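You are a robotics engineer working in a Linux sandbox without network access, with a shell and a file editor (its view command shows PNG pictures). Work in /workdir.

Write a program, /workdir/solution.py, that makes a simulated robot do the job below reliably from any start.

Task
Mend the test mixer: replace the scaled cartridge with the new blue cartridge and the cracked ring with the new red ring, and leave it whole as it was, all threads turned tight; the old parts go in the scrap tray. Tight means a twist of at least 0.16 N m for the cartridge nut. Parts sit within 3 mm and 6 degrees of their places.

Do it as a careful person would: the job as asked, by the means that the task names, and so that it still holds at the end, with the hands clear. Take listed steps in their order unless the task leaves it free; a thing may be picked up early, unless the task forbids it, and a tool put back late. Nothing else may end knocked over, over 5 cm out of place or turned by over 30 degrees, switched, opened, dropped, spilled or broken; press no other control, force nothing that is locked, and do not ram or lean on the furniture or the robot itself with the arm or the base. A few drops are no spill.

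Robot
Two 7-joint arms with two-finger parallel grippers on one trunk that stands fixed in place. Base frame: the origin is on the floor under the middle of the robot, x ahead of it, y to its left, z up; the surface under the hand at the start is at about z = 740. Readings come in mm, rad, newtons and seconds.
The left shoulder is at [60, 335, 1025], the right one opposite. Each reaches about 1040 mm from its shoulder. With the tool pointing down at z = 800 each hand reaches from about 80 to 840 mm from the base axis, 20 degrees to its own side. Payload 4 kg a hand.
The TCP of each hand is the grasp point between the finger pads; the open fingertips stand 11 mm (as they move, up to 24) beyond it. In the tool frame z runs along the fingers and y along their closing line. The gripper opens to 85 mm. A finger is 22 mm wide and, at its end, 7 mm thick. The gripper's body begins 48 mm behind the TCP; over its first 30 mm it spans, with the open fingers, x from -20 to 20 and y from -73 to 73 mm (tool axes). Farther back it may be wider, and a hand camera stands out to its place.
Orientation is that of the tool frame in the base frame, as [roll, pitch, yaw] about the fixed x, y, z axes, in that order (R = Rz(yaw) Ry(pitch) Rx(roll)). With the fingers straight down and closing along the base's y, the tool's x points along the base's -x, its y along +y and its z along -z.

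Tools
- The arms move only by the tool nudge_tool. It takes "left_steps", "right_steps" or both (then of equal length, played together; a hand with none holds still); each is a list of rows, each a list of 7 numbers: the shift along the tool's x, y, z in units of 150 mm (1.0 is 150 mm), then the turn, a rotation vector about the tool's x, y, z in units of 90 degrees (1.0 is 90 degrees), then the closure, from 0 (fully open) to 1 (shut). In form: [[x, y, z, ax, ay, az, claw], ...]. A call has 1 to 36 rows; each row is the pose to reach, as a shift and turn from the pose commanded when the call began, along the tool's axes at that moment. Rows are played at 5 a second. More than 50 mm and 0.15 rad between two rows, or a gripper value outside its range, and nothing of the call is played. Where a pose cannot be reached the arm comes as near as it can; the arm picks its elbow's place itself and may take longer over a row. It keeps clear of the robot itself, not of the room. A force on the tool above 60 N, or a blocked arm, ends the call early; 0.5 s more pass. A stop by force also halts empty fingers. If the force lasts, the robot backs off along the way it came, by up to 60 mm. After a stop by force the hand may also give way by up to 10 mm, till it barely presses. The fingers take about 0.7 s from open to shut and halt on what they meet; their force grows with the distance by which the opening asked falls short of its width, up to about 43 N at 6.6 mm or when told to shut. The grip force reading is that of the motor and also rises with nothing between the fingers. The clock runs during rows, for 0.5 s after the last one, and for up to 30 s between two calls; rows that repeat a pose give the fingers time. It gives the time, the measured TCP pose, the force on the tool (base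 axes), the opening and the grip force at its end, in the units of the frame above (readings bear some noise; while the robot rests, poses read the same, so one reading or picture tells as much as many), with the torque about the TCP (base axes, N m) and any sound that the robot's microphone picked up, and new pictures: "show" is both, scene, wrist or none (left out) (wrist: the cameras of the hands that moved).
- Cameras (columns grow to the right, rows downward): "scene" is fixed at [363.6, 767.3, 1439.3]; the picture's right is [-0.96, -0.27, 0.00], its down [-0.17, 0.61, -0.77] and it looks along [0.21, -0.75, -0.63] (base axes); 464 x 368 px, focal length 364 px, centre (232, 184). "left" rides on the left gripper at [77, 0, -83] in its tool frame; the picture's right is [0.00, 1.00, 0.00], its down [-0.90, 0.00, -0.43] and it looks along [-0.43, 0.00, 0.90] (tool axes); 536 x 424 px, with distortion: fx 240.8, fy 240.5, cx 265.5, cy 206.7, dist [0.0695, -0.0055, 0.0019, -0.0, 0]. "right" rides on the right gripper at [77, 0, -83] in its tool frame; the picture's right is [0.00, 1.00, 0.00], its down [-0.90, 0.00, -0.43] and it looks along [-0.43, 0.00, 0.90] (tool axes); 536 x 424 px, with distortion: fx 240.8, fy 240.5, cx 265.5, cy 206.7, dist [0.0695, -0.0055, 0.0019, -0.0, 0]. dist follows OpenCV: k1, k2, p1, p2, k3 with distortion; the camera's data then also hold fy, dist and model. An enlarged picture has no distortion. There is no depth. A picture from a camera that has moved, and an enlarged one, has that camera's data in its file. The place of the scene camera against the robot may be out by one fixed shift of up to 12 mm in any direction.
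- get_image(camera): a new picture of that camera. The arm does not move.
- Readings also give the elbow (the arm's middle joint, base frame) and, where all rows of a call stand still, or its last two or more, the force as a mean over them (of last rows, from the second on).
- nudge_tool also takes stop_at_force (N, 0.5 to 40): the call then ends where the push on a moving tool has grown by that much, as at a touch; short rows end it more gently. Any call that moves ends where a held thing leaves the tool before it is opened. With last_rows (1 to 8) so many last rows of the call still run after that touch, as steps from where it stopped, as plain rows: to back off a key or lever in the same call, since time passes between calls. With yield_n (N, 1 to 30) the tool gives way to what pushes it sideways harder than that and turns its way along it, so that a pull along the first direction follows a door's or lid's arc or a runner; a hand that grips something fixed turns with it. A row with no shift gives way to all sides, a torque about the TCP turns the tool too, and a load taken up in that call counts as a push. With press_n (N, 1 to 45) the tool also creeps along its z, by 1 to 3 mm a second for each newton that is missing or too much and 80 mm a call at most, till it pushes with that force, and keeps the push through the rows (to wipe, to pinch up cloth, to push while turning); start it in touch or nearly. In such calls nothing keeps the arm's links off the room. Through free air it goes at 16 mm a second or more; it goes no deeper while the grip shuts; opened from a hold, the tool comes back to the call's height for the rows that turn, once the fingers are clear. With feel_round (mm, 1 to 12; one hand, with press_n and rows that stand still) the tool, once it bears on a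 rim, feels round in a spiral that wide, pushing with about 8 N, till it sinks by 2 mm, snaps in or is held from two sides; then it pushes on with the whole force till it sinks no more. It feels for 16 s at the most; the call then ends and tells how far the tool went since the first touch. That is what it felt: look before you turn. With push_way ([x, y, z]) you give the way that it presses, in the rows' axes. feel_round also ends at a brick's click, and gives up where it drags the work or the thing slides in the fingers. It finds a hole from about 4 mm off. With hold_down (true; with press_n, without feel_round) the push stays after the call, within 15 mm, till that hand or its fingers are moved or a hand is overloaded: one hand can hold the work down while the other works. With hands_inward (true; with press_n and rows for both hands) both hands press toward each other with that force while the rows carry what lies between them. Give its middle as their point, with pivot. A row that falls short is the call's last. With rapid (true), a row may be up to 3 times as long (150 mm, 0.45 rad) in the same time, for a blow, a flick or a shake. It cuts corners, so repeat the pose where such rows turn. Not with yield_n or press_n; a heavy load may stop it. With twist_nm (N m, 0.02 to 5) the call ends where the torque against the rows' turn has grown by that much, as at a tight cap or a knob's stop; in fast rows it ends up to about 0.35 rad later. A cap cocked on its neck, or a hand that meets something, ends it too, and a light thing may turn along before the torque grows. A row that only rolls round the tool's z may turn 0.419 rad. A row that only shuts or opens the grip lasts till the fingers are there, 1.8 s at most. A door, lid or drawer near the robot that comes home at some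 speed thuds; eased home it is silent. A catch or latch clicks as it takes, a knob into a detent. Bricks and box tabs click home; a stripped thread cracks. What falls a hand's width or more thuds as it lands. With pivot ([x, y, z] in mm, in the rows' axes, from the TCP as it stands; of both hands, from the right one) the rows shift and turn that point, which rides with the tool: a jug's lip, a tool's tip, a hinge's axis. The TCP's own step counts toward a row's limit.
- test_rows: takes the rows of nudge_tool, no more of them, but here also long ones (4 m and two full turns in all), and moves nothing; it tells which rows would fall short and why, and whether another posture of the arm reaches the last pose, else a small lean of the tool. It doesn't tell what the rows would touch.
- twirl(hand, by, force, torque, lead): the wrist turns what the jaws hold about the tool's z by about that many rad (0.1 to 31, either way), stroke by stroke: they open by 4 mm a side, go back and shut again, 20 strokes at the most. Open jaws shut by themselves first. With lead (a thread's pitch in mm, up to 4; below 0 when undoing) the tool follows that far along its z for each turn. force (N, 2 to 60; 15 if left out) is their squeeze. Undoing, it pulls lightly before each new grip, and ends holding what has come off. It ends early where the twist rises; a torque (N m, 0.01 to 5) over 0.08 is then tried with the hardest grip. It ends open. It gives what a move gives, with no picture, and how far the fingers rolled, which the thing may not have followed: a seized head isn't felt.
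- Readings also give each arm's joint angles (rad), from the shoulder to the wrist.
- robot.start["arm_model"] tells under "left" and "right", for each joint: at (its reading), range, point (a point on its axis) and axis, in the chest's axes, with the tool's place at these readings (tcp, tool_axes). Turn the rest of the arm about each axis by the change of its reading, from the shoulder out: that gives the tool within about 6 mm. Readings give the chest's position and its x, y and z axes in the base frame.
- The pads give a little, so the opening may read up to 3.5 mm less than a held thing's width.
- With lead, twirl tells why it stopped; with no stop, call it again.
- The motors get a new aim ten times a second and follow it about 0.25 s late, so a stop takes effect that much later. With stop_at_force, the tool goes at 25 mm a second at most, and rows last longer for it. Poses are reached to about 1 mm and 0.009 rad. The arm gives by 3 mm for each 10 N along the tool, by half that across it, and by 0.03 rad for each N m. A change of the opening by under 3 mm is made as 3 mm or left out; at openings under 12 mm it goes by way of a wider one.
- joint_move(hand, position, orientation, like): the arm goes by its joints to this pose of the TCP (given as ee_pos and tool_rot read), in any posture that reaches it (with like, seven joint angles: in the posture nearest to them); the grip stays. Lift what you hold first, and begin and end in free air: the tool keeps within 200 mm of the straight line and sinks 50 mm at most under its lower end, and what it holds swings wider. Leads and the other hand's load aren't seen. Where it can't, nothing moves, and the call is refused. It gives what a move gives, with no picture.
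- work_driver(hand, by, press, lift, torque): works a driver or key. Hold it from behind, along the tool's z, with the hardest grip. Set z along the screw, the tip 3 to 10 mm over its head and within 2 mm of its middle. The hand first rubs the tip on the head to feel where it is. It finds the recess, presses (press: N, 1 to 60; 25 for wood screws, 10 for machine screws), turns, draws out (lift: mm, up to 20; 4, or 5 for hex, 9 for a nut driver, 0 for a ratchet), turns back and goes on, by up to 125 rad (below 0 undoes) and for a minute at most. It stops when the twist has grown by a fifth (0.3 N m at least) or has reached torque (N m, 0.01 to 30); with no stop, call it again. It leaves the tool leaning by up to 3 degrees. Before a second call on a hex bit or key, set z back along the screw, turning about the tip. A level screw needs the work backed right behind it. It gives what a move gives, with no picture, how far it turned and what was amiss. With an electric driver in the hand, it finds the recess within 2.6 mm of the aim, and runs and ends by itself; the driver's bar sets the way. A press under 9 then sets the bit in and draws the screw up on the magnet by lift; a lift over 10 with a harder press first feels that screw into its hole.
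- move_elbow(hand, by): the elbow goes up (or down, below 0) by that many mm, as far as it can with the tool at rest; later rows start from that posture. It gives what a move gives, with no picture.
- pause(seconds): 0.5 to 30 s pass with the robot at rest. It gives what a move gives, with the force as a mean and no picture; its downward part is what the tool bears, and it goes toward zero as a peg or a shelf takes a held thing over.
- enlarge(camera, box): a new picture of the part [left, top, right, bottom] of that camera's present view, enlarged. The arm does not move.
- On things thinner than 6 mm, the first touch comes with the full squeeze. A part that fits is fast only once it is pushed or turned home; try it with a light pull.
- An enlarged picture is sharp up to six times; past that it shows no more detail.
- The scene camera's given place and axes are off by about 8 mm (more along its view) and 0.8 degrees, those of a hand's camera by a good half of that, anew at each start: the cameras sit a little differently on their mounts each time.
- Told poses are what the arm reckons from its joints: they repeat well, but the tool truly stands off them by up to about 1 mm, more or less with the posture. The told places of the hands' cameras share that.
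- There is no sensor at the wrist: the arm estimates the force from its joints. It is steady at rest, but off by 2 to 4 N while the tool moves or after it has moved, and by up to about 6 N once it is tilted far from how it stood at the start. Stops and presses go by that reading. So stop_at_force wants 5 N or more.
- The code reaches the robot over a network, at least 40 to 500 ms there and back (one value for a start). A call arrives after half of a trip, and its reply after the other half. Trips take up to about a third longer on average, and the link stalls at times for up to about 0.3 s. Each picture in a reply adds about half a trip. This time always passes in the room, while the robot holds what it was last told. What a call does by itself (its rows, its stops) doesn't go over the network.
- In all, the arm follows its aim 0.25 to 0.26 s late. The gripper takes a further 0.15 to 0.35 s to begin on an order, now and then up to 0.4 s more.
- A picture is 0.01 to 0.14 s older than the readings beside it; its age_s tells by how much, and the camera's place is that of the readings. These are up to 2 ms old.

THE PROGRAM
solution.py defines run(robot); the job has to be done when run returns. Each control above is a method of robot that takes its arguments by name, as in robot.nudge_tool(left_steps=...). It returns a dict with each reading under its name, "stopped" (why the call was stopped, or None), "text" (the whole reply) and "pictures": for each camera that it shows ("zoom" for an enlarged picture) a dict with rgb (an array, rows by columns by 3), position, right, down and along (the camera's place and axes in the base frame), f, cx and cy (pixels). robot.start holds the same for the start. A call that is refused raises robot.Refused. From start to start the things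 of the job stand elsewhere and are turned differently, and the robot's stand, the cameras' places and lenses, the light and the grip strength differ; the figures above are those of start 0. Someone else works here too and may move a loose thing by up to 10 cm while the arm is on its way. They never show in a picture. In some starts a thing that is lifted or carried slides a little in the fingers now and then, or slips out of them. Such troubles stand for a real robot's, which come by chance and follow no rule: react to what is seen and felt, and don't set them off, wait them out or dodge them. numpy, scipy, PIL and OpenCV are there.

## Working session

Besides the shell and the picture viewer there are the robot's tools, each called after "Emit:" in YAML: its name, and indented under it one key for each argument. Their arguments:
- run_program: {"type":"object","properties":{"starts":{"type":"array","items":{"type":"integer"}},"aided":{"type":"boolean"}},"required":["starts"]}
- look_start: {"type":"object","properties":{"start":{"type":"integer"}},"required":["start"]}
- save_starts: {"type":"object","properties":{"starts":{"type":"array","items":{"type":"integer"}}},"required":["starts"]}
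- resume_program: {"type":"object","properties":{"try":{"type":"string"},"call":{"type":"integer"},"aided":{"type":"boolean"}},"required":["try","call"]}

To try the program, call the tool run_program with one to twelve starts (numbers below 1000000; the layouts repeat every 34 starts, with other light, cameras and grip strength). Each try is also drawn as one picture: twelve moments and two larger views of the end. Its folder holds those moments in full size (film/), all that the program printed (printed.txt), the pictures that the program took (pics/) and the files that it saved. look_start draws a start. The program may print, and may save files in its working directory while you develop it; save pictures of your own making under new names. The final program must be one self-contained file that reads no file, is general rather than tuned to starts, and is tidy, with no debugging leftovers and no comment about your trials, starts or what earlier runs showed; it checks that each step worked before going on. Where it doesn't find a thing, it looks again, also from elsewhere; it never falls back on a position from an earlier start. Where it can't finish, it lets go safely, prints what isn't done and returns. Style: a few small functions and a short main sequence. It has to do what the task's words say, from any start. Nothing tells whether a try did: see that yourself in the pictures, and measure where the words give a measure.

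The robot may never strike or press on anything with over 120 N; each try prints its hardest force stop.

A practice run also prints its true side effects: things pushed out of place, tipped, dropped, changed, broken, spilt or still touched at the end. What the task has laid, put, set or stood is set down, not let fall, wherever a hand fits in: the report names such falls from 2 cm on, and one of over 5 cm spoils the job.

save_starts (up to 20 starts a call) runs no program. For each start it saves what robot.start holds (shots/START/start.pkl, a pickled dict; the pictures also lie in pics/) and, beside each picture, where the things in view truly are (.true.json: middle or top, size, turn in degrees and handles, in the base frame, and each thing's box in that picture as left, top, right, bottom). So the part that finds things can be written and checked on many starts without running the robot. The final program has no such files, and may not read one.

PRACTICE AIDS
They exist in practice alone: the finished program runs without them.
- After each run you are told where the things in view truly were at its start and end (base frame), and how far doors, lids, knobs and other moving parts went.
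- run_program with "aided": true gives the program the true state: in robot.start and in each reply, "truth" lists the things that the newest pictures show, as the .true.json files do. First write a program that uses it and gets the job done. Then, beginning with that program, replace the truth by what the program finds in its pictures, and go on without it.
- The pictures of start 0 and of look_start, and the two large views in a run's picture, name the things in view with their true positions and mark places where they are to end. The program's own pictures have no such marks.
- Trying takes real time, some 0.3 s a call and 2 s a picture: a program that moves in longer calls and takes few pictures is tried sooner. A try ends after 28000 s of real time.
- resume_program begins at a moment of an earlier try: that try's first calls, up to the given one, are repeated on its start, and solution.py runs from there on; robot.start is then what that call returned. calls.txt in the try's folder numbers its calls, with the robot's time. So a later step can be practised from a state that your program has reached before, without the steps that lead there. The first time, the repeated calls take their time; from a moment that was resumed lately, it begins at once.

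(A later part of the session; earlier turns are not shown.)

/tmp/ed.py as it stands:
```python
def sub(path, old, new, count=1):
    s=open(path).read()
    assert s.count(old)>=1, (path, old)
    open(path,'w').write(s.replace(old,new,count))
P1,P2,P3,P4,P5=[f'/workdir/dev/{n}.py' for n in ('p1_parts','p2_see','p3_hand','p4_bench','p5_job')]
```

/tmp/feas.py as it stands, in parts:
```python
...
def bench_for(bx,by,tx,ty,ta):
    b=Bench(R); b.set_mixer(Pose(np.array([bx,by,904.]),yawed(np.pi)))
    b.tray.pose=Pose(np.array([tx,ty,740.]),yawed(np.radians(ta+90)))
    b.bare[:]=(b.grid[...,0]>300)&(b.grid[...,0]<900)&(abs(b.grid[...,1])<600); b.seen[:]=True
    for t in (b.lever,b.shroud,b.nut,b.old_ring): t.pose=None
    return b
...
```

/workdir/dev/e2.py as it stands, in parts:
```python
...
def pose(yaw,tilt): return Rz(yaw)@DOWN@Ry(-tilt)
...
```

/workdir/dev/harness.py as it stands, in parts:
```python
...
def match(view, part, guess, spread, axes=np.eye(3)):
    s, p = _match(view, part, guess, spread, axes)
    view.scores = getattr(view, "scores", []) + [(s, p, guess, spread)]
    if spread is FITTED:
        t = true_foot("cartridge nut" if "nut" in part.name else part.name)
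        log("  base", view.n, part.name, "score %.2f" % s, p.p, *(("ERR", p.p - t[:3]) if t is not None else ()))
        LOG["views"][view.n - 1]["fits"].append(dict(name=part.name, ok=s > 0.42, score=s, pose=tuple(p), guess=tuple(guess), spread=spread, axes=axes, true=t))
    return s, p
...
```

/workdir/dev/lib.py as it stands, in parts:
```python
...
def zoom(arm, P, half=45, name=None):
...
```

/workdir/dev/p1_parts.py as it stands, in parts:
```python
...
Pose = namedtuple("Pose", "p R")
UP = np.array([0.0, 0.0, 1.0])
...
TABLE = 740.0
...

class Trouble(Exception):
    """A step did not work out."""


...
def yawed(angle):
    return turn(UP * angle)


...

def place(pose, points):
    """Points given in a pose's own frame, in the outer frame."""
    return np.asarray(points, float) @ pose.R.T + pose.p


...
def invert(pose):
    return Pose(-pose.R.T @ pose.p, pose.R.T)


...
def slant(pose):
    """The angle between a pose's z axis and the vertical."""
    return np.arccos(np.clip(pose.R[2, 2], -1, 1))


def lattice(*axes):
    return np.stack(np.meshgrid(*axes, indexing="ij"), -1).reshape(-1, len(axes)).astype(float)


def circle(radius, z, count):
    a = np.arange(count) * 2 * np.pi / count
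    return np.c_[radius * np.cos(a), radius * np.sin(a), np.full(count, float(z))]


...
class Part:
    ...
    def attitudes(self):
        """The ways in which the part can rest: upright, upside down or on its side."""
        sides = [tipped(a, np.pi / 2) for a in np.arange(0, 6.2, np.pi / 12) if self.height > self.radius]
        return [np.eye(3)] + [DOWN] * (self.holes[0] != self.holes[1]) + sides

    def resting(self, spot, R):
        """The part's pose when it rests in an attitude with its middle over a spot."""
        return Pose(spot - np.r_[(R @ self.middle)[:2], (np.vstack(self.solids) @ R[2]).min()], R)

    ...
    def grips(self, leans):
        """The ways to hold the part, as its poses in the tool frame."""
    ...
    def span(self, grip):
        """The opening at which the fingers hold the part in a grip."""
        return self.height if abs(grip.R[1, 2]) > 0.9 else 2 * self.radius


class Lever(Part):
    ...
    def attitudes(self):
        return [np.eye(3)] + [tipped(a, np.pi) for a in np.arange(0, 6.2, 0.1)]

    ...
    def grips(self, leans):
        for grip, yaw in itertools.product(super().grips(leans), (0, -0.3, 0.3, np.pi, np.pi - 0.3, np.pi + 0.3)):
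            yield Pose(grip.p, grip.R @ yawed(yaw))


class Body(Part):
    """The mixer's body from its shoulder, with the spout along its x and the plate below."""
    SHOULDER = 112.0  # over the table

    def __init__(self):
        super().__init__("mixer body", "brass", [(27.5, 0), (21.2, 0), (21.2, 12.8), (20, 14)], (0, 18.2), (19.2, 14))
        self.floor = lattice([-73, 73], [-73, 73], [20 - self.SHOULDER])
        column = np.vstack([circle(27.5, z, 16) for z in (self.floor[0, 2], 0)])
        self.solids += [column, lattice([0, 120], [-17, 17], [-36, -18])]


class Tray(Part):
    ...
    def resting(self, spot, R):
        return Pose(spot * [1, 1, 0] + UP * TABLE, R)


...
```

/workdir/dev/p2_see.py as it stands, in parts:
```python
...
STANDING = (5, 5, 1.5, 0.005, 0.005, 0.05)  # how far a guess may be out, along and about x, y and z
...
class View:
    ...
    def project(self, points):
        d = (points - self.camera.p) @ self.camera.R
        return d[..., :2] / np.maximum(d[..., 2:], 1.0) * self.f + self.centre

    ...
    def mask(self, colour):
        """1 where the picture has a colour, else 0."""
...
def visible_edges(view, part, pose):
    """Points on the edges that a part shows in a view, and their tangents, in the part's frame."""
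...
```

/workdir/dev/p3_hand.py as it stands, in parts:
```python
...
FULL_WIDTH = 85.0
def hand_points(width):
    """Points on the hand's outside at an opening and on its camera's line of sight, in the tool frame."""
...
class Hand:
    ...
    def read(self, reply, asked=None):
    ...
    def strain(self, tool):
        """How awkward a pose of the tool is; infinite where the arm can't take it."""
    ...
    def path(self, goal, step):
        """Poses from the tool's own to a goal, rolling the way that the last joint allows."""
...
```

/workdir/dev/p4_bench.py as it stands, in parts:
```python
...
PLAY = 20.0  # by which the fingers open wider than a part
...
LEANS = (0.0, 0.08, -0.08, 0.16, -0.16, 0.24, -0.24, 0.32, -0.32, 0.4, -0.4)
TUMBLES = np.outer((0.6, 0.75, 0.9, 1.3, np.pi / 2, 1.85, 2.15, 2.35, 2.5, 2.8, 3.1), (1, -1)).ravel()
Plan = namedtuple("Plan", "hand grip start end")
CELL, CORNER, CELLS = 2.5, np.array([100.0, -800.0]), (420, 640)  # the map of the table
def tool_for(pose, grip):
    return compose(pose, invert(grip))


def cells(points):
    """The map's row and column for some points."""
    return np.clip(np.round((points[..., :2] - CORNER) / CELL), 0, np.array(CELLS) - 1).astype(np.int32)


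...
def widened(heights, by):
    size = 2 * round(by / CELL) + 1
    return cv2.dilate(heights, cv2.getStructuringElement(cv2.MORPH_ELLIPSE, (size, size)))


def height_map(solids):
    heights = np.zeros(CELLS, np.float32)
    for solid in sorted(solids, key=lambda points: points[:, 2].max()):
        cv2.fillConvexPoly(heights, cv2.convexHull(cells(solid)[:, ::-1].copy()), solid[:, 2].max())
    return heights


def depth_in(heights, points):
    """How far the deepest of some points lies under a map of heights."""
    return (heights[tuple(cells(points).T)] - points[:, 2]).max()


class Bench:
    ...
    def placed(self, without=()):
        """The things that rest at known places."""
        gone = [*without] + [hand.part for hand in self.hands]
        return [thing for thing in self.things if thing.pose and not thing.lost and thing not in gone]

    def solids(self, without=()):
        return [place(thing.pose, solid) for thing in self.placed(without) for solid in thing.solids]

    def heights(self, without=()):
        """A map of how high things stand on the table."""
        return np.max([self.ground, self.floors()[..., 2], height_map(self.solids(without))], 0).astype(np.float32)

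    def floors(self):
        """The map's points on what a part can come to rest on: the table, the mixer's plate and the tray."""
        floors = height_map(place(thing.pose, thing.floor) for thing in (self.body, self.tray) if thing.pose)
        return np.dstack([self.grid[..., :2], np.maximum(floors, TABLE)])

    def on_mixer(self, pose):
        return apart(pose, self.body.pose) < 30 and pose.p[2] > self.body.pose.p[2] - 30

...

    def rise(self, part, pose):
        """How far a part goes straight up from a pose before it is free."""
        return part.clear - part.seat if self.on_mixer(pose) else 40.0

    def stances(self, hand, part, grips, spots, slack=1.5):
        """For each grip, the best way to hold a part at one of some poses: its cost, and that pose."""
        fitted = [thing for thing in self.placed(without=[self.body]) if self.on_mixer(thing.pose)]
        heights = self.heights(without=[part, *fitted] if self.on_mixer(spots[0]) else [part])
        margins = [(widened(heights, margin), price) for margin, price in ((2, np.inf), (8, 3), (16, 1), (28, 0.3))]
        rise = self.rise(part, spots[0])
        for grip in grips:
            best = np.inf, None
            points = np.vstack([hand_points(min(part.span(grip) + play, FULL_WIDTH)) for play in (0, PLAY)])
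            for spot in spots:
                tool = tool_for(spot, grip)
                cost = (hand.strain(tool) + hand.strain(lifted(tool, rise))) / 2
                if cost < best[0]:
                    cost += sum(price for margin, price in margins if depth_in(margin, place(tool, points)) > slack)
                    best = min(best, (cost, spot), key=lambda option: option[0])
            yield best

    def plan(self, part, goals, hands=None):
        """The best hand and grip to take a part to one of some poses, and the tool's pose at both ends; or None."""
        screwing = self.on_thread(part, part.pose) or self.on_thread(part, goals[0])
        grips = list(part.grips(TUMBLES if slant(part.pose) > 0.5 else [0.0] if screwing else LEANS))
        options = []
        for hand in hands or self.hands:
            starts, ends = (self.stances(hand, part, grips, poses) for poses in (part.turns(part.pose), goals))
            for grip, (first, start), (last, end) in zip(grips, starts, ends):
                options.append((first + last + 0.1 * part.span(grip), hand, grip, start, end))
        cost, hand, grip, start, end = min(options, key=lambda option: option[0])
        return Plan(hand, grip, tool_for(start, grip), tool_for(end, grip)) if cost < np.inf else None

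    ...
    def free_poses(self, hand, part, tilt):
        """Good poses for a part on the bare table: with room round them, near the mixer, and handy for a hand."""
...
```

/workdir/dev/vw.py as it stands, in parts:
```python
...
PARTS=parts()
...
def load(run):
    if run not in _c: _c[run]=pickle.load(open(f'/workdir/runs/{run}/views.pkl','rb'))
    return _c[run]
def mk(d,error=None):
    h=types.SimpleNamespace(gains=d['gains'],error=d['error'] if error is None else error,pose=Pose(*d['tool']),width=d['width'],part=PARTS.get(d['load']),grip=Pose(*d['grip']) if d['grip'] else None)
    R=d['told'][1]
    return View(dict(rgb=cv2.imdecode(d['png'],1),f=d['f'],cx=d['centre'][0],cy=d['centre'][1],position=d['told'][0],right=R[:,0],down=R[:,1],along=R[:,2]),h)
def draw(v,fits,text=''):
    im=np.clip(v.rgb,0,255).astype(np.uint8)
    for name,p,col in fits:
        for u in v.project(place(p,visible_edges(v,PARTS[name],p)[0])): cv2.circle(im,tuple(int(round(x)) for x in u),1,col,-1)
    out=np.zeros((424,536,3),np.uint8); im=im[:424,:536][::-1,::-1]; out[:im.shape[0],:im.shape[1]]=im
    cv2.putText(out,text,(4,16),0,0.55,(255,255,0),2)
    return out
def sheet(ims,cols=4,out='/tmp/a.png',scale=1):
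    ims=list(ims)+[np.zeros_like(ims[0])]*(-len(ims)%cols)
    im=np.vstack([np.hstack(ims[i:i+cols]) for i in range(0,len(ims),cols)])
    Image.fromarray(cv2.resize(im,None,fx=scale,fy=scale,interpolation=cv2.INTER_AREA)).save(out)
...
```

```bash
cd /workdir && n=$(grep -n "not where it was set" runs/029_start112/log.txt | cut -d: -f1); sed -n $((n-22)),$((n+45))p runs/029_start112/log.txt | cut -c1-250; grep -h "base\|let_go" -A0 runs/029_start1*/log.txt | grep base
```

```text
[239  481.2] bring_over right
[240  482.9]     nudge r 5  p [ 480.9 -239.   965.1] F [ 0.4 -0.9 -1.3] Tz -0.19 w 48.4 j [-0.5  0.6 -1.1  1.7  0.6  1.2  1.8] 
[241  485.0]     nudge r 8  p [630.1 -50.4 964.5] F [ 0.3 -0.7 -0.9] Tz 0.01 w 48.4 j [ 0.2  1.  -0.9  0.7  0.8  1.6  2.1] 
[242  486.0]     nudge r 2  p [630.7 -50.8 959.2] F [ 0.9  0.2 -0.9] Tz -0.15 w 48.4 j [ 0.2  1.  -0.9  0.8  0.8  1.6  2.1] 
[243  486.0]   see 57 r cartridge nut  score 0.75 (0.75 0.75) p [630.61 -50.95 926.1 ] axis [ 0.01 -0.    1.  ] yaw -12.8 moved [ 0.08 -0.14 -0.07] ERR [-0.39 -0.95  0.1 ] true tilt/yaw [  0. -32.] 0.4s
[244  487.5]     nudge r 2  p [630.5 -50.1 959.5] F [ 0.3 -1.2 -0.3] Tz -0.20 w 48.4 j [ 0.2  1.  -0.9  0.8  0.8  1.6  2.1] 
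[244  487.5] push_home right
[245  492.7]     nudge r 23 {'stop_at_force': 7.0} p [630.3 -50.2 902.4] F [ 0.3 -0.3 -0.6] Tz -0.05 w 48.4 j [ 0.1  1.1 -0.9  0.9  0.8  1.5  2. ] 
[246  494.9]     nudge r 8 {'stop_at_force': 8} p [630.3 -49.9 892.4] F [ 0.7 -0.1  0.5] Tz -0.10 w 48.4 j [ 0.1  1.1 -0.9  0.9  0.8  1.5  2. ] STOP stopped in row 8 (right hand): the force on the tool changed by as much as was asked; the commanded 
[246  494.9] tighten right
[247  496.3]     nudge r 2  p [630.3 -49.9 892.4] F [ 0.5 -0.4  0.1] Tz -0.10 w 57.6 j [ 0.1  1.1 -0.9  0.9  0.8  1.5  2. ] 
[248  497.3]     nudge r 2  p [630.1 -50.8 892.3] F [0.9 0.2 0.1] Tz -0.14 w 57.6 j [ 0.1  1.1 -0.9  0.9  0.8  1.5  2. ] 
[249  566.8]     twirl r  {'by': 28.0, 'force': 25, 'lead': 1.5, 'torque': 0.4} p [629.7 -50.  888.1] F [-0.1 -0.2 -0.2] Tz -0.05 w 71.5 j [ 0.6  0.9  0.5  1.  -0.4  1.3 -2.7] 
[249  566.8]       TEXT fingers rolled: 17.802 | strokes: 6 
[250  593.0]     twirl r  {'by': 28.0, 'force': 25, 'lead': 1.5, 'torque': 0.4} p [630.1 -49.8 887.8] F [0.9 0.5 0. ] Tz -0.19 w 71.9 j [ 0.5  0.9  0.1  0.9 -0.1  1.3 -1. ] STOP the twist at the wrist rose to the torque asked for
[250  593.0]       TEXT fingers rolled: 1.065 | strokes: 3 | stopped: the twist at the wrist rose to the torque asked for 
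[251  605.8]     twirl r  {'by': 28.0, 'force': 25, 'lead': 1.5, 'torque': 0.4} p [631.2 -50.3 887.7] F [0.4 0.1 0.2] Tz -0.14 w 72.8 j [ 0.5  0.9  0.1  0.9 -0.1  1.3 -1.1] STOP the twist at the wrist rose to the torque asked for
[251  605.8]       TEXT fingers rolled: 0.035 | strokes: 2 | stopped: the twist at the wrist rose to the torque asked for 
[251  605.8] let_go right cartridge nut
[252  607.1]     nudge r 2  p [631.2 -50.3 887.7] F [0.3 0.2 0.1] Tz -0.13 w 63.6 j [ 0.5  0.9  0.1  0.9 -0.1  1.3 -1.1] 
[253  608.9]     nudge r 5  p [630.7 -50.  937.8] F [-0.4 -0.1 -0.4] Tz -0.24 w 63.6 j [ 0.5  0.9  0.1  0.8 -0.1  1.4 -1.1] 
[254  608.9]   see 58 cartridge nut nothing 1
[254  608.9] TROUBLE the cartridge nut is not where it was set
[254  608.9] search cartridge nut
[255  610.4]     nudge r 2  p [630.5 -49.8 953.6] F [ 0.9 -0.1 -0.5] Tz -0.13 w 63.6 j [ 0.5  0.9  0.1  0.8 -0.1  1.5 -1.1] 
[256  615.2]     nudge r 21  p [ 657.3  -37.  1060. ] F [ 0.2  0.4 -1.1] Tz -0.16 w 63.6 j [ 0.4  0.9 -0.3  0.3  0.2  1.8  1.4] 
[257  615.2] pick_out right right cartridge nut
[258  615.2]   see 60 r cartridge nut  score 0.31 (0.39 0.31 0.26 0.15 0.24 0.17) p [641.97 -85.25 758.17] axis [0. 0. 1.] yaw 21.5 moved [ 4.47 17.25 -1.94] ERR [ 11.97 -35.25 -95.83] true tilt/yaw [  0. -33.] 0.9s
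[259  615.2]   see 61 r cartridge nut  score 0.60 (0.59 0.60 0.60 0.60 0.59 0.45 0.57 0.21 0.60 0.28 0.60 0.27 0.59 0.19 0.60 0.20 0.59 0.17) p [630.65 -51.61 852.44] axis [-0.01 -0.    1.  ] yaw -178.2 moved [ 1.36 -1.15 -1.67] ERR [ 0.65 -1.61 -1.5
[259  615.2] fit cartridge nut blue cartridge
[259  615.2] lay_aside cartridge nut
[259  615.2]   plan cartridge nut right lean -0.00 rolls 2.00 2.09 [630.39 -51.68 887.42] [ 480.   -240.    773.31] 0.1s
[259  615.2] take cartridge nut
[259  615.2]   plan cartridge nut right lean -0.00 rolls 2.00 2.09 [630.39 -51.68 887.42] [ 480.   -240.    773.31] 0.1s
[260  620.5]     nudge r 4  p [630.3 -51.5 954. ] F [ 0.   0.3 -0.2] Tz -0.16 w 69.5 j [ 0.4  0.9 -0.2  0.8  0.2  1.5  1.1] 
[261  621.5]     nudge r 2  p [630.3 -50.9 945.2] F [ 0.9 -0.4  0.1] Tz -0.03 w 69.5 j [ 0.4  0.9 -0.2  0.8  0.2  1.4  1.1] 
[262  621.5]   see 62 r cartridge nut  score 0.56 (0.59 0.56) p [630.03 -50.44 853.78] axis [-0.01 -0.    1.  ] yaw -178.4 moved [-0.62  1.17 -0.33] ERR [ 0.03 -0.44 -0.22] true tilt/yaw [  0. -33.] 0.4s
[263  623.1]     nudge r 3  p [630.  -51.  917.7] F [ 0.7 -0.2 -0.2] Tz -0.09 w 69.5 j [ 0.4  0.9 -0.2  0.9  0.2  1.4  1. ] 
[264  626.4]     nudge r 13 {'stop_at_force': 7.0} p [629.8 -50.9 887.7] F [0.5 0.3 1.1] Tz 0.07 w 69.5 j [ 0.4  0.9 -0.2  0.9  0.2  1.3  1. ] 
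[265  628.6]     nudge r 2  p [630.2 -50.9 888. ] F [1.3 0.8 1.4] Tz 0.07 w 48.4 j [ 0.4  0.9 -0.2  0.9  0.2  1.3  1. ] 
[265  628.6] unscrew right cartridge nut
[266  629.8]     nudge r 3  p [630.9 -50.6 888.2] F [2.7 0.6 2. ] Tz -0.13 w 48.4 j [ 0.1  1.1 -0.9  0.9  0.8  1.4  1.6] 
[267  631.3]     nudge r 3  p [631.4 -49.8 888.3] F [4.  2.1 1.8] Tz -0.12 w 48.4 j [ 0.1  1.1 -1.2  0.9  1.   1.5  2.4] 
[268  632.6]     nudge r 2  p [629.9 -51.3 887.5] F [0.5 0.6 0.4] Tz -0.27 w 58.3 j [ 0.1  1.1 -1.2  0.9  1.   1.5  2.4] 
[269  633.6]     nudge r 2  p [629.  -50.6 887.7] F [0.2 0.8 0. ] Tz -0.21 w 58.3 j [ 0.1  1.1 -1.2  0.9  1.   1.5  2.4] 
[270  636.1]     nudge r 7  p [628.6 -49.5 887.7] F [ 0.3 -0.2 -0.1] Tz -0.23 w 58.3 j [ 0.8  1.   0.8  1.  -0.7  1.4  0.6] 
[271  639.2]     nudge r 7  p [628.4 -50.1 888.4] F [ 0.2  0.1 -0.2] Tz -0.10 w 58.3 j [ 0.9  1.1  1.2  1.  -1.   1.6 -1.8] 
[272  641.3]     nudge r 2  p [629.9 -50.7 888.6] F [3.1 1.4 1.3] Tz -0.19 w 48.8 j [ 0.9  1.1  1.2  1.  -1.   1.6 -1.8] 
[273  643.6]     nudge r 7  p [631.  -49.6 889.1] F [3.2 0.6 0.4] Tz -0.16 w 48.4 j [ 0.3  0.9 -0.4  0.9  0.4  1.3 -0.2] 
[274  646.3]     nudge r 7  p [629.2 -49.5 889.4] F [0.8 0.7 3.1] Tz -0.18 w 48.4 j [ 0.1  1.1 -1.2  0.9  1.   1.5  1.9] 
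[275  647.7]     nudge r 2  p [628.8 -50.4 887.7] F [ 0.5  1.  -0.8] Tz -0.18 w 58.7 j [ 0.1  1.1 -1.2  0.9  1.   1.5  1.9] 
[276  648.7]     nudge r 2  p [628.8 -50.4 888.9] F [1.1 0.2 0.4] Tz -0.35 w 58.7 j [ 0.1  1.1 -1.2  0.9  1.   1.5  1.9] 
[277  650.9]     nudge r 7  p [629.1 -50.3 889.9] F [ 0.6 -0.1  0. ] Tz -0.18 w 58.7 j [ 0.7  0.9  0.5  1.  -0.4  1.3  0.2] 
[278  653.8]     nudge r 7  p [628.9 -50.6 888.8] F [ 0.8  0.  -0.7] Tz 0.00 w 58.7 j [ 0.8  1.   1.   1.  -0.8  1.5 -1.9] 
[279  655.4]     nudge r 2  p [629.8 -51.  889.6] F [ 3.5  0.  -1.4] Tz -0.26 w 48.4 j [ 0.8  1.   1.   1.  -0.8  1.5 -1.9] 
[280  657.7]     nudge r 7  p [630.6 -49.5 890.3] F [3.2 2.5 0.3] Tz -0.25 w 48.0 j [ 0.2  1.  -0.6  0.9  0.5  1.4 -0.3] 
[281  660.5]     nudge r 7  p [629.5 -49.8 890.5] F [2.9 1.4 0.9] Tz -0.20 w 48.0 j [ 0.1  1.2 -1.2  0.9  1.   1.6  1.9] 
[282  661.9]     nudge r 2  p [629.2 -50.7 889.6] F [ 1.   0.3 -1. ] Tz -0.19 w 58.3 j [ 0.1  1.2 -1.2  0.9  1.   1.6  1.9] 
[283  662.9]     nudge r 2  p [629.2 -50.7 889.6] F [ 0.8  0.1 -0.9] Tz -0.19 w 58.3 j [ 0.1  1.2 -1.2  0.9  1.   1.6  1.9] 
[284  665.2]     nudge r 7  p [628.8 -49.9 890.5] F [ 1.2 -0.4 -0.4] Tz -0.24 w 58.3 j [ 0.6  0.9  0.5  1.  -0.4  1.3  0.2] 
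[285  668.0]     nudge r 7  p [628.7 -49.7 889.6] F [ 1.4 -1.   0.5] Tz -0.16 w 58.3 j [ 0.9  1.1  1.2  1.  -1.   1.5 -1.9] 
[286  670.0]     nudge r 2  p [629.8 -50.5 890.9] F [3.5 1.3 1. ] Tz -0.16 w 48.0 j [ 0.9  1.1  1.2  1.  -1.   1.5 -1.9] 
[287  672.4]     nudge r 7  p [630.8 -49.7 891.3] F [ 5.7  0.5 -0.7] Tz -0.18 w 48.0 j [ 0.3  0.9 -0.5  0.9  0.4  1.3 -0.2] 
[288  675.2]     nudge r 7  p [629.5 -49.7 891.5] F [ 1.4 -0.1  2.8] Tz -0.09 w 48.0 j [ 0.1  1.1 -1.1  0.9  0.9  1.5  1.9] 
[289  676.8]     nudge r 2  p [629.3 -50.6 889.5] F [ 0.6  0.7 -0.1] Tz -0.10 w 58.3 j [ 0.1  1.1 -1.1  0.9  0.9  1.5  1.9] 
[290  677.8]     nudge r 2  p [629.3 -50.5 890.9] F [ 0.9  1.4 -0.3] Tz -0.16 w 58.3 j [ 0.1  1.1 -1.1  0.9  0.9  1.5  1.9] 
[291  680.0]     nudge r 7  p [628.6 -51.  891.2] F [ 0.3  0.  -0.8] Tz -0.29 w 58.3 j [ 0.7  0.9  0.6  1.  -0.5  1.3  0.2] 
[292  682.9]     nudge r 7  p [628.7 -51.  891.4] F [ 1.3  0.3 -0.6] Tz -0.22 w 58.3 j [ 0.9  1.1  1.2  1.  -1.   1.5 -1.9] 
[155  299.4]   base 40 mixer body score 0.71 [630.91 -50.38 851.18]
[178  333.1]   base 44 blue cartridge score 0.69 [629.83 -49.92 851.58] ERR [-0.17  0.08 -0.42]
[205  484.9]   base 48 cartridge nut score 0.59 [630.6  -50.   852.48] ERR [ 0.6  -0.   -1.52]
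[229  518.0]   base 52 nut with its ring score 0.59 [630.82 -50.06 852.17] ERR [ 0.82 -0.06 -1.83]
[250  553.2]   base 56 shroud score 0.58 [630.66 -50.32 851.7 ] ERR [ 0.66 -0.32 -0.3 ]
[209  437.6]   base 51 mixer body score 0.72 [630.18 -50.31 852.32]
[232  468.8]   base 55 blue cartridge score 0.70 [630.52 -50.56 852.13] ERR [-0.48 -0.56  0.13]
[308  714.5]   base 65 blue cartridge score 0.67 [629.54 -50.46 852.52] ERR [-0.46 -0.46  0.52]
[335  867.1]   base 69 cartridge nut score 0.56 [629.94 -50.4  854.65] ERR [-0.06 -0.4   0.65]
[358  900.5]   base 73 nut with its ring score 0.66 [630.59 -50.02 853.32] ERR [ 0.59 -0.02 -0.68]
[387  948.9]   base 80 shroud score 0.57 [629.89 -50.37 853.  ] ERR [-0.11 -0.37  1.  ]
[403  981.8]   base 85 shroud score 0.56 [629.73 -50.26 853.54] ERR [-0.27 -0.26  1.54]
[157  299.5]   base 41 mixer body score 0.73 [ 680.62 -100.35  851.23]
[180  331.0]   base 45 blue cartridge score 0.73 [680.43 -99.85 851.35] ERR [ 0.43  0.15 -0.65]
[205  481.4]   base 49 cartridge nut score 0.61 [ 680.44 -100.06  852.8 ] ERR [ 0.44 -0.06 -1.2 ]
[227  510.4]   base 53 nut with its ring score 0.60 [680.57 -99.79 853.03] ERR [ 0.57  0.21 -0.97]
[251  550.0]   base 57 shroud score 0.55 [ 680.51 -100.38  852.09] ERR [ 0.51 -0.38  0.09]
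[160  313.8]   base 45 mixer body score 0.73 [630.55 -49.59 852.87]
[183  348.1]   base 49 blue cartridge score 0.72 [630.09 -50.05 852.85] ERR [ 0.09 -0.05  0.85]
[208  501.1]   base 53 cartridge nut score 0.54 [630.24 -49.39 855.59] ERR [0.24 0.61 1.59]
[231  535.5]   base 57 nut with its ring score 0.60 [630.07 -49.44 855.81] ERR [0.07 0.56 1.81]
[252  572.9]   base 61 shroud score 0.60 [630.57 -49.77 853.56] ERR [0.57 0.23 1.56]
```

```bash
cd /workdir && cat > /tmp/t5.py <<'EOF'
import sys,os; sys.argv=['x']
exec(open('/workdir/dev/vw.py').read().split("if __name__")[0])
d=load('029_start112')[57]; v=mk(d); part=PARTS['cartridge nut']
g=Pose(np.array([630.4,-50.5,854.]),np.eye(3))
print(match(v,part,g,STANDING)[0], len(visible_edges(v,part,g)[0]))
im=draw(v,[('cartridge nut',g,(255,0,255))])
m=v.mask('brass'); v.rgb=np.dstack([m*255,v.mask('red')*255,v.mask('green')*255])
for u in v.project(place(g,part.patch)): cv2.circle(v.rgb,tuple(int(x) for x in u),3,(128,128,128),-1)
d2=load('029_start112')[61]; v2=mk(d2)
sheet([im,draw(v,[]),draw(v2,[('cartridge nut',g,(255,0,255))])],3)
print(d['gains'])
EOF
python3 /tmp/t5.py
```

```text
0.0 171
[0.81 0.85 0.93]
```

View /tmp/a.png

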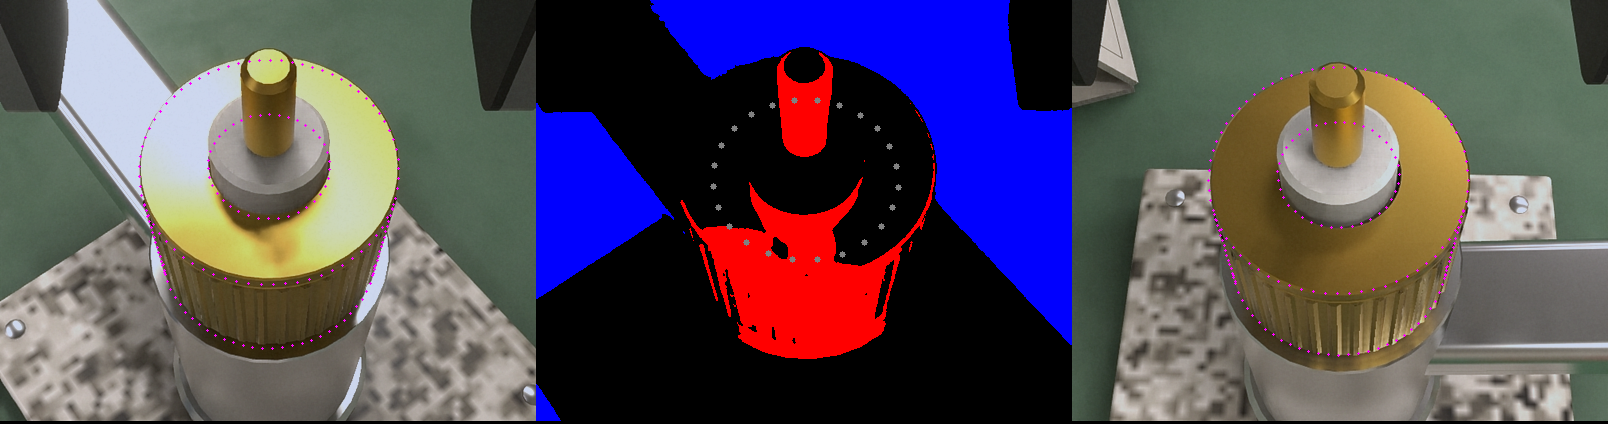

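```bash
cd /workdir && ls runs/028_start117/pics/*.png | tail -14; tail -5 runs/028_start117/calls.txt | cut -c1-200; ls runs/028_start113/pics/*.png | tail -22;  python3 - <<'EOF'
from PIL import Image
import glob,numpy as np
a=sorted(glob.glob('/workdir/runs/028_start117/pics/*zoom.png'))[-13:-7]
b=sorted(glob.glob('/workdir/runs/028_start113/pics/*zoom.png'))[-6:]
out=Image.new('RGB',(536*6//2+0,424))
for r,L in enumerate((a,b)):
    for i,f in enumerate(L): out.paste(Image.open(f).rotate(180).resize((268,212)),(268*i,212*r))
out.save('/tmp/a.png')
EOF
```

```text
runs/028_start117/pics/289_zoom.png
runs/028_start117/pics/298_zoom.png
runs/028_start117/pics/307_zoom.png
runs/028_start117/pics/310_zoom.png
runs/028_start117/pics/313_zoom.png
runs/028_start117/pics/321_zoom.png
runs/028_start117/pics/329_zoom.png
runs/028_start117/pics/333_zoom.png
runs/028_start117/pics/334_zoom.png
runs/028_start117/pics/336_zoom.png
runs/028_start117/pics/337_zoom.png
runs/028_start117/pics/338_zoom.png
runs/028_start117/pics/340_zoom.png
runs/028_start117/pics/341_zoom.png
297 630.4 s enlarge
298 633.3 s nudge_tool
299 634.4 s nudge_tool
300 635.9 s nudge_tool
301 637.0 s nudge_tool
runs/028_start113/pics/167_zoom.png
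runs/028_start113/pics/168_zoom.png
runs/028_start113/pics/169_zoom.png
runs/028_start113/pics/173_zoom.png
runs/028_start113/pics/174_zoom.png
runs/028_start113/pics/178_zoom.png
runs/028_start113/pics/187_zoom.png
runs/028_start113/pics/191_zoom.png
runs/028_start113/pics/195_zoom.png
runs/028_start113/pics/196_zoom.png
runs/028_start113/pics/197_zoom.png
runs/028_start113/pics/198_zoom.png
runs/028_start113/pics/200_zoom.png
runs/028_start113/pics/201_zoom.png
runs/028_start113/pics/202_zoom.png
runs/028_start113/pics/205_zoom.png
runs/028_start113/pics/206_zoom.png
runs/028_start113/pics/207_zoom.png
runs/028_start113/pics/208_zoom.png
runs/028_start113/pics/210_zoom.png
runs/028_start113/pics/211_zoom.png
runs/028_start113/pics/212_zoom.png
```

View /tmp/a.png

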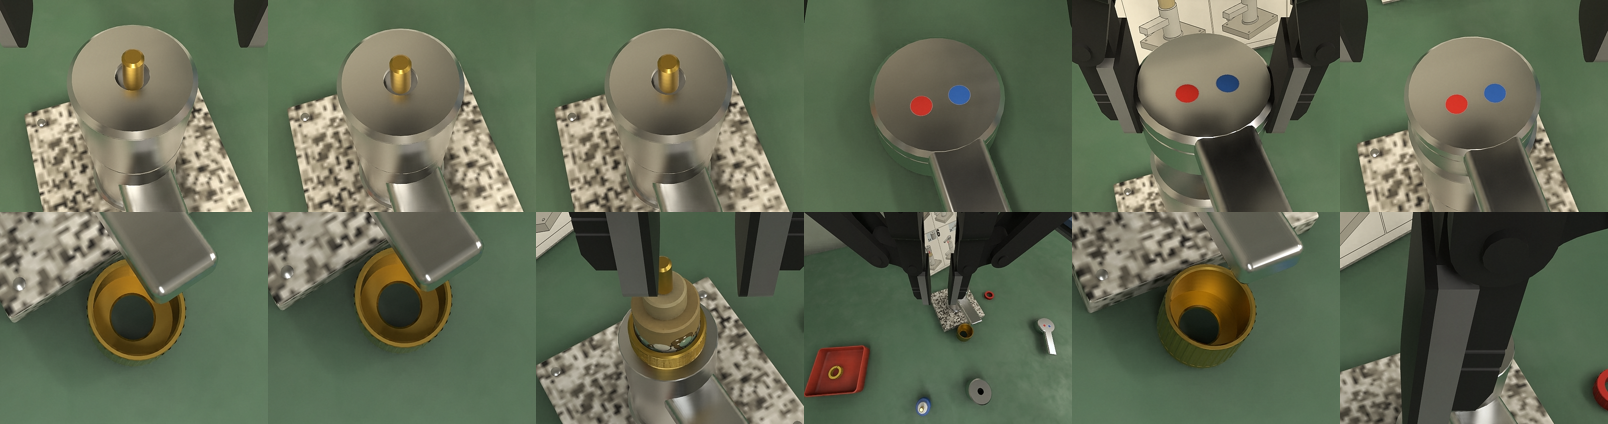

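```bash
cd /workdir && cat /tmp/feas.py | head -60; cat dev/x4.py; grep -n "" runs/028_start113/calls.txt | sed -n 110,135p | tr '\n' ';'
```

```text
import sys; sys.path.insert(0,'/workdir/dev')
import vw
from vw import *
from multiprocessing import Pool
import os
class R: start=pickle.load(open(sorted(glob.glob('/workdir/shots/*/start.pkl'))[0],'rb'))
def bench_for(bx,by,tx,ty,ta):
    b=Bench(R); b.set_mixer(Pose(np.array([bx,by,904.]),yawed(np.pi)))
    b.tray.pose=Pose(np.array([tx,ty,740.]),yawed(np.radians(ta+90)))
    b.bare[:]=(b.grid[...,0]>300)&(b.grid[...,0]<900)&(abs(b.grid[...,1])<600); b.seen[:]=True
    for t in (b.lever,b.shroud,b.nut,b.old_ring): t.pose=None
    return b
def feasible(b,part,play,shifts=(0,),ends=False,margin=2):
    heights=widened(b.heights(without=[part]),margin)
    w=part.height if ends else 2*part.radius
    pts=np.vstack([hand_points(w),hand_points(min(w+play,85))])
    if ends:
        grips=[Pose(UP*(fingertip(w)-7)-Rr@(UP*part.height/2),Rr) for Rr in (turn([np.pi/2,0,0]),turn([-np.pi/2,0,0]))]
    else:
        grips=[Pose(g.p+g.R[:,2]*s,g.R) for g in part.grips(TUMBLES) for s in shifts]
    for h in b.hands:
        for g in grips:
            for sp in part.turns(part.pose):
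                t=tool_for(sp,g)
                if h.strain(t)+h.strain(lifted(t,40))<np.inf and depth_in(heights,place(t,pts))<=1.5: return True
    return False
LAY=[(630,0,748,245,-55),(680,50,679,293,-107),(630,-150,632,128,-82),(630,-50,495,234,-117),(680,-100,604,289,-108),(630,-50,665,168,-103)]
def one(seed):
    rng=np.random.default_rng(seed); L=LAY[seed%6]; b=bench_for(*L)
    part=[b.old_cartridge,b.shroud][seed//6%2]; b.old_cartridge.pose=None
    H=b.heights()
    def free(p):
        q=place(p,part.solids[0]); m=height_map([q])>0
        return (H[m]<=TABLE+.5).all()
    while True:
        a=rng.uniform(0,2*np.pi); r=rng.uniform(80,200)
        p=part.resting(np.array([L[0]+r*np.cos(a),L[1]+r*np.sin(a),740]),tipped(rng.uniform(0,2*np.pi),np.pi/2))
        if free(p) and p.p[0]<800: break
    way=np.cross(UP,p.R[:,2])*rng.choice([-1,1]); hit=False
    for _ in range(int(rng.uniform(0,40))):
        q=Pose(p.p+2*way,p.R)
        if not free(q): hit=True; break
        p=q
    part.pose=p
    return (part.name,hit,feasible(b,part,20),feasible(b,part,8),feasible(b,part,8,(0,-8,8)),feasible(b,part,8,(0,-8,8)) or feasible(b,part,12,ends=True),feasible(b,part,20) or feasible(b,part,20,ends=True))
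if __name__=='__main__':
    b=bench_for(630,0,748,245,-55); part=b.old_cartridge; part.pose=Pose(np.array([714.3,149.3,757.5]),tipped(np.arctan2(-.48,.88),np.pi/2))
    print('start35',feasible(b,part,20),feasible(b,part,12),feasible(b,part,8),feasible(b,part,8,(0,-8,8)),feasible(b,part,12,ends=True))
    with Pool(os.cpu_count()) as P: res=P.map(one,range(240))
    for n in ('scaled cartridge','shroud'):
        for hit in (False,True):
            a=np.array([r[2:] for r in res if r[0]==n and r[1]==hit]); print(n,'against something' if hit else 'free',len(a),a.mean(0))


def _run(robot):
    """lay the blue cartridge down beside the plate or the tray, then recover it with end grips only"""
    bench = Bench(robot)
    rng = np.random.default_rng(int(abs(robot.start["left_ee_pos"][0]) * 10))
    attempt(robot, bench, survey)
    part = bench.new_cartridge
    for _ in range(2):
        def lay(bench):
            global LEANS
            goals = [pose for hand in bench.hands for pose in bench.free_poses(hand, part, np.pi / 2)]
            keep, LEANS = LEANS, (0.75, -0.75, 0.9, -0.9)
            hand = take(bench, part, goals); LEANS = keep
            put_down(bench, hand, goals)
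        if not attempt(robot, bench, start_step, lay): return
        span, calls = Part.span, [0]
        mt = globals()["move_to_table"]
        def once(bench, part):
            calls[0] += 1
            grips = part.grips
            if calls[0] == 1: part.grips = lambda leans: [g for g in grips(leans) if abs(g.R[1, 2]) > 0.9]
            try: return mt(bench, part)
            finally: part.__dict__.pop("grips", None)
        globals()["move_to_table"] = once
        ok = attempt(robot, bench, start_step, take_off, part)
        globals()["move_to_table"] = mt
        print("OK" if ok else "FAILED", calls, true_foot(part.name))
110:110 196.8 s nudge_tool;111:111 198.7 s nudge_tool;112:112 201.2 s nudge_tool;113:113 204.1 s nudge_tool;114:114 206.3 s nudge_tool;115:115 207.3 s nudge_tool;116:116 209.7 s nudge_tool;117:117 212.8 s nudge_tool;118:118 214.6 s nudge_tool;119:119 217.2 s nudge_tool;120:120 220.1 s nudge_tool;121:121 222.7 s nudge_tool;122:122 223.7 s nudge_tool;123:123 226.1 s nudge_tool;124:124 229.1 s nudge_tool;125:125 231.0 s nudge_tool;126:126 233.4 s nudge_tool;127:127 236.5 s nudge_tool;128:128 238.5 s nudge_tool;129:129 240.6 s nudge_tool;130:130 241.7 s nudge_tool;131:131 243.3 s nudge_tool;132:132 245.2 s nudge_tool;133:133 248.8 s nudge_tool;134:134 252.4 s nudge_tool;135:135 252.4 s enlarge;
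```

```bash
cd /workdir && mkdir -p dev/old/v28 && cp dev/p[1-5]_*.py dev/old/v28/ && cat > /tmp/dead.py <<'EOF'
import sys; sys.path.insert(0,'/workdir/dev'); sys.argv=sys.argv[:1]+sys.argv[1:]
exec(open('/tmp/feas.py').read().split('def feasible')[0])
LAY=[(630,0,748,245,-55),(680,50,679,293,-107),(630,-150,632,128,-82),(630,-50,495,234,-117),(680,-100,604,289,-108),(630,-50,665,168,-103)]
def one(seed):
    rng=np.random.default_rng(seed); L=LAY[seed%6]; b=bench_for(*L)
    part=[b.nut,b.shroud,b.old_cartridge,b.old_ring,b.lever][seed//6%5]; b.old_cartridge.pose=None
    body=b.body.pose
    col=height_map([place(body,b.body.solids[1])]+[place(b.tray.pose,s) for s in b.tray.solids])>0
    F=b.floors()[...,2]; sp=height_map([place(body,b.body.solids[2])])>0
    while True:
        a=rng.uniform(0,2*np.pi); r=rng.uniform(40,170)
        A=part.attitudes(); k=rng.integers(3)
        R=yawed(rng.uniform(0,6.28))@(A[0] if k==0 else A[min(1,len(A)-1)] if k==1 else A[-1])
        if part is b.old_cartridge: R=yawed(rng.uniform(0,6.28))@A[-1]
        spot=np.array([L[0]+r*np.cos(a),L[1]+r*np.sin(a),740]); spot[2]=F[tuple(cells(spot))]
        p=part.resting(spot,R); m=height_map([place(p,s) for s in part.solids])>0
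        if not col[m].any() and F[m].max()==spot[2] and p.p[0]<800 and not(sp[m].any() and place(p,part.solids[0])[:,2].max()>816): break
    part.pose=p; ok=False
    for tilt in part.TILTS if slant(p)>0.5 else [0.0]:
        goals=[q for h in b.hands for q in b.free_poses(h,part,tilt)]
        pl=b.plan(part,goals)
        if pl: ok=True; break
    return part.name,k,spot-[L[0],L[1],0],ok,bool(sp[m].any())
if __name__=='__main__':
    with Pool(2) as P: res=P.map(one,range(450))
    im=np.full((400,400*5,3),255,np.uint8); names=list(dict.fromkeys(r[0] for r in res))
    for i,n in enumerate(names):
        rr=[r for r in res if r[0]==n]
        print(n,len(rr),'ok %.2f'%np.mean([r[3] for r in rr]),'under spout',sum(r[4] for r in rr),'ok',sum(r[3] and r[4] for r in rr),'| on plate',sum(r[2][2]>745 for r in rr),'ok',sum(r[3] and r[2][2]>745 for r in rr))
        o=np.array([200+400*i,200]); f=lambda x,y:tuple(int(v) for v in o+[-y,-x])
        cv2.rectangle(im,f(-73,-73),f(73,73),(0,0,0)); cv2.rectangle(im,f(-120,-17),f(0,17),(0,0,0)); cv2.circle(im,f(0,0),27,(0,0,0)); cv2.putText(im,n,(400*i+5,15),0,0.5,(0,0,0))
        for r in rr: cv2.circle(im,f(*r[2][:2]),4+2*int(r[1]),(0,160,0) if r[3] else (255,0,0),-1 if not r[3] else 1)
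    Image.fromarray(im).save('/tmp/a.png')
EOF
time python3 /tmp/dead.py
```

```text
cartridge nut 90 ok 0.91 under spout 9 ok 4 | on plate 18 ok 14
shroud 90 ok 0.87 under spout 17 ok 8 | on plate 23 ok 14
scaled cartridge 90 ok 0.78 under spout 14 ok 2 | on plate 31 ok 23
cracked ring 90 ok 0.92 under spout 3 ok 0 | on plate 24 ok 17
lever 90 ok 0.60 under spout 22 ok 8 | on plate 35 ok 14
real	4m34.744s
user	8m51.143s
sys	0m12.404s
```

View /tmp/a.png

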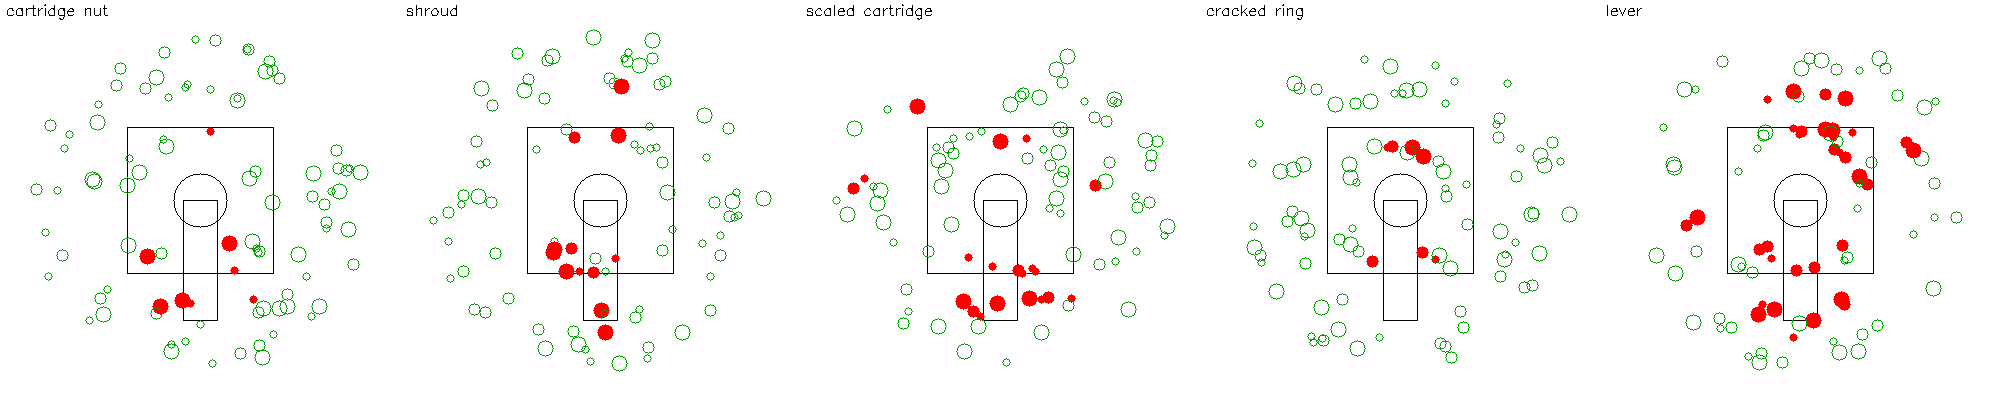

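```bash
cd /workdir && cat > /tmp/e4.py <<'EOF'
exec(open('/tmp/ed.py').read())
sub(P1,'''def place(pose, points):''','''def shifted(pose, by):
    return Pose(pose.p + by, pose.R)


def place(pose, points):''')
sub(P1,'''    SHOULDER = 112.0  # over the table
''','''    SHOULDER, SPOUT = 112.0, 76.0  # over the table; of the spout, its underside
''')
sub(P1,'''lattice([0, 120], [-17, 17], [-36, -18])]''','''lattice([0, 120], [-17, 17], [self.SPOUT - self.SHOULDER, -18])]''')
sub(P1,'''itertools.product(super().grips(leans), (0, -0.3, 0.3, np.pi, np.pi - 0.3, np.pi + 0.3)):
            yield Pose(grip.p, grip.R @ yawed(yaw))''','''itertools.product(super().grips(leans), YAWS):
            yield Pose(grip.p, grip.R @ yawed(yaw))''')
sub(P1,'class Trouble','YAWS = (0, -0.3, 0.3, np.pi, np.pi - 0.3, np.pi + 0.3)\nclass Trouble')
sub(P4,'''    def heights(self, without=()):
        """A map of how high things stand on the table."""
        return np.max([self.ground, self.floors()[..., 2], height_map(self.solids(without))], 0).astype(np.float32)
''','''    def heights(self, without=(), under=np.inf):
        """A map of how high things stand on the table; pieces that begin above a height are left out."""
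        solids = [solid for solid in self.solids(without) if solid[:, 2].min() < under]
        return np.max([self.ground, self.floors()[..., 2], height_map(solids)], 0).astype(np.float32)
''')
sub(P4,'''    def rise(self, part, pose):
        """How far a part goes straight up from a pose before it is free."""
        return part.clear - part.seat if self.on_mixer(pose) else 40.0
''','''    def by_spout(self, part, pose):
        """Whether a part at a pose lies under the spout or close beside it."""
        x, y, z = place(invert(self.body.pose), place(pose, part.middle))
        return 0 < x < 150 + part.radius and abs(y) < 45 + part.radius and z < Body.SPOUT - Body.SHOULDER

    def way_out(self, part, pose, tool):
        """The shift that brings a part from a pose into free air: straight up, or back from under the spout."""
        if self.by_spout(part, pose):
            back = -tool.R[:, 2] * [1, 1, 0.25]
            return 60 * back / np.linalg.norm(back)
        return UP * (part.clear - part.seat if self.on_mixer(pose) else 40)
''')
s=open(P4).read()
a=s.index('    def stances('); b=s.index('    def plan(')
s=s[:a]+'''    def stances(self, hand, part, grips, spots, slack=1.5):
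        """For each grip, the best way to hold a part at one of some poses: its cost, and that pose."""
        fitted = [thing for thing in self.placed(without=[self.body]) if self.on_mixer(thing.pose)]
        gone, roof = [part, *fitted] if self.on_mixer(spots[0]) else [part], TABLE + Body.SPOUT - 4
        whole, low = self.heights(gone), self.heights(gone, roof)
        margins = [(widened(whole, by), widened(low, by), price) for by, price in ((2, np.inf), (8, 3), (16, 1), (28, 0.3))]
        for grip in grips:
            best = np.inf, None
            outside = np.vstack([hand_points(min(part.span(grip) + play, FULL_WIDTH)) for play in (0, PLAY)])
            for spot in spots:
                tool = tool_for(spot, grip)
                way = self.way_out(part, spot, tool)
                cost = (hand.strain(tool) + hand.strain(shifted(tool, way))) / 2
                if cost < best[0]:
                    points = place(tool, outside)
                    free = np.vstack([points[points[:, 2] > roof], points + way])
                    cost += sum(price for whole, low, price in margins
                                if depth_in(low, points) > slack or depth_in(whole, free) > slack)
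                    best = min(best, (cost, spot), key=lambda option: option[0])
            yield best

'''+s[b:]
open(P4,'w').write(s)
sub(P4,'''        grips = list(part.grips(TUMBLES if slant(part.pose) > 0.5 else [0.0] if screwing else LEANS))
''','''        grips = list(part.grips(TUMBLES if slant(part.pose) > 0.5 else [0.0] if screwing else LEANS + EXTRA))
''')
sub(P4,'Plan = named','EXTRA = ()\nPlan = named')
EOF
python3 /tmp/e4.py; python3 - <<'EOF'
s=open('/tmp/dead.py').read()
a=s.index("    part.pose=p; ok=False"); 
s=s[:a]+'''    part.pose=p
    G={tilt:[q for h in b.hands for q in b.free_poses(h,part,tilt)] for tilt in (part.TILTS if slant(p)>0.5 else [0.0])}
    Y=(0,-0.3,0.3,np.pi,np.pi-0.3,np.pi+0.3); E=(0.6,-0.6,0.75,-0.75,0.9,-0.9)
    level=9
    for i,(e,y,play) in enumerate([((),Y,20),(E,Y,20),(E,Y+(0.6,-0.6,np.pi+.6,np.pi-.6),20),(E,Y+(0.6,-0.6,np.pi+.6,np.pi-.6),10)]):
        vw.EXTRA,vw.YAWS,vw.PLAY=e,y,play
        if i==2 and part is not b.lever: continue
        if any(b.plan(part,g) for g in G.values()): level=i; break
    return part.name,k,spot-[L[0],L[1],0],level,bool(sp[m].any()),seed
if __name__=='__main__':
    with Pool(2) as P: res=P.map(one,range(450),5)
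    pickle.dump(res,open('/tmp/dead.pkl','wb'))
    im=np.full((400,400*5,3),255,np.uint8); names=list(dict.fromkeys(r[0] for r in res))
    for i,n in enumerate(names):
        rr=[r for r in res if r[0]==n]
        print(n,len(rr),[sum(r[3]==l for r in rr) for l in (0,1,2,3,9)],'under spout',[sum(r[3]==l and r[4] for r in rr) for l in (0,1,2,3,9)])
        o=np.array([200+400*i,200]); f=lambda x,y:tuple(int(v) for v in o+[-y,-x])
        cv2.rectangle(im,f(-73,-73),f(73,73),(0,0,0)); cv2.rectangle(im,f(-120,-17),f(0,17),(0,0,0)); cv2.circle(im,f(0,0),27,(0,0,0)); cv2.putText(im,n,(400*i+5,15),0,0.5,(0,0,0))
        for r in rr: cv2.circle(im,f(*r[2][:2]),4+2*int(r[1]),{0:(0,160,0),1:(0,0,255),2:(0,200,200),3:(255,160,0),9:(255,0,0)}[r[3]],-1 if r[3] else 1)
    Image.fromarray(im).save('/tmp/a.png')
'''
open('/tmp/dead2.py','w').write(s)
EOF
time timeout 570 python3 /tmp/dead2.py
```

```text
real	9m30.012s
user	0m0.554s
sys	0m0.054s
```

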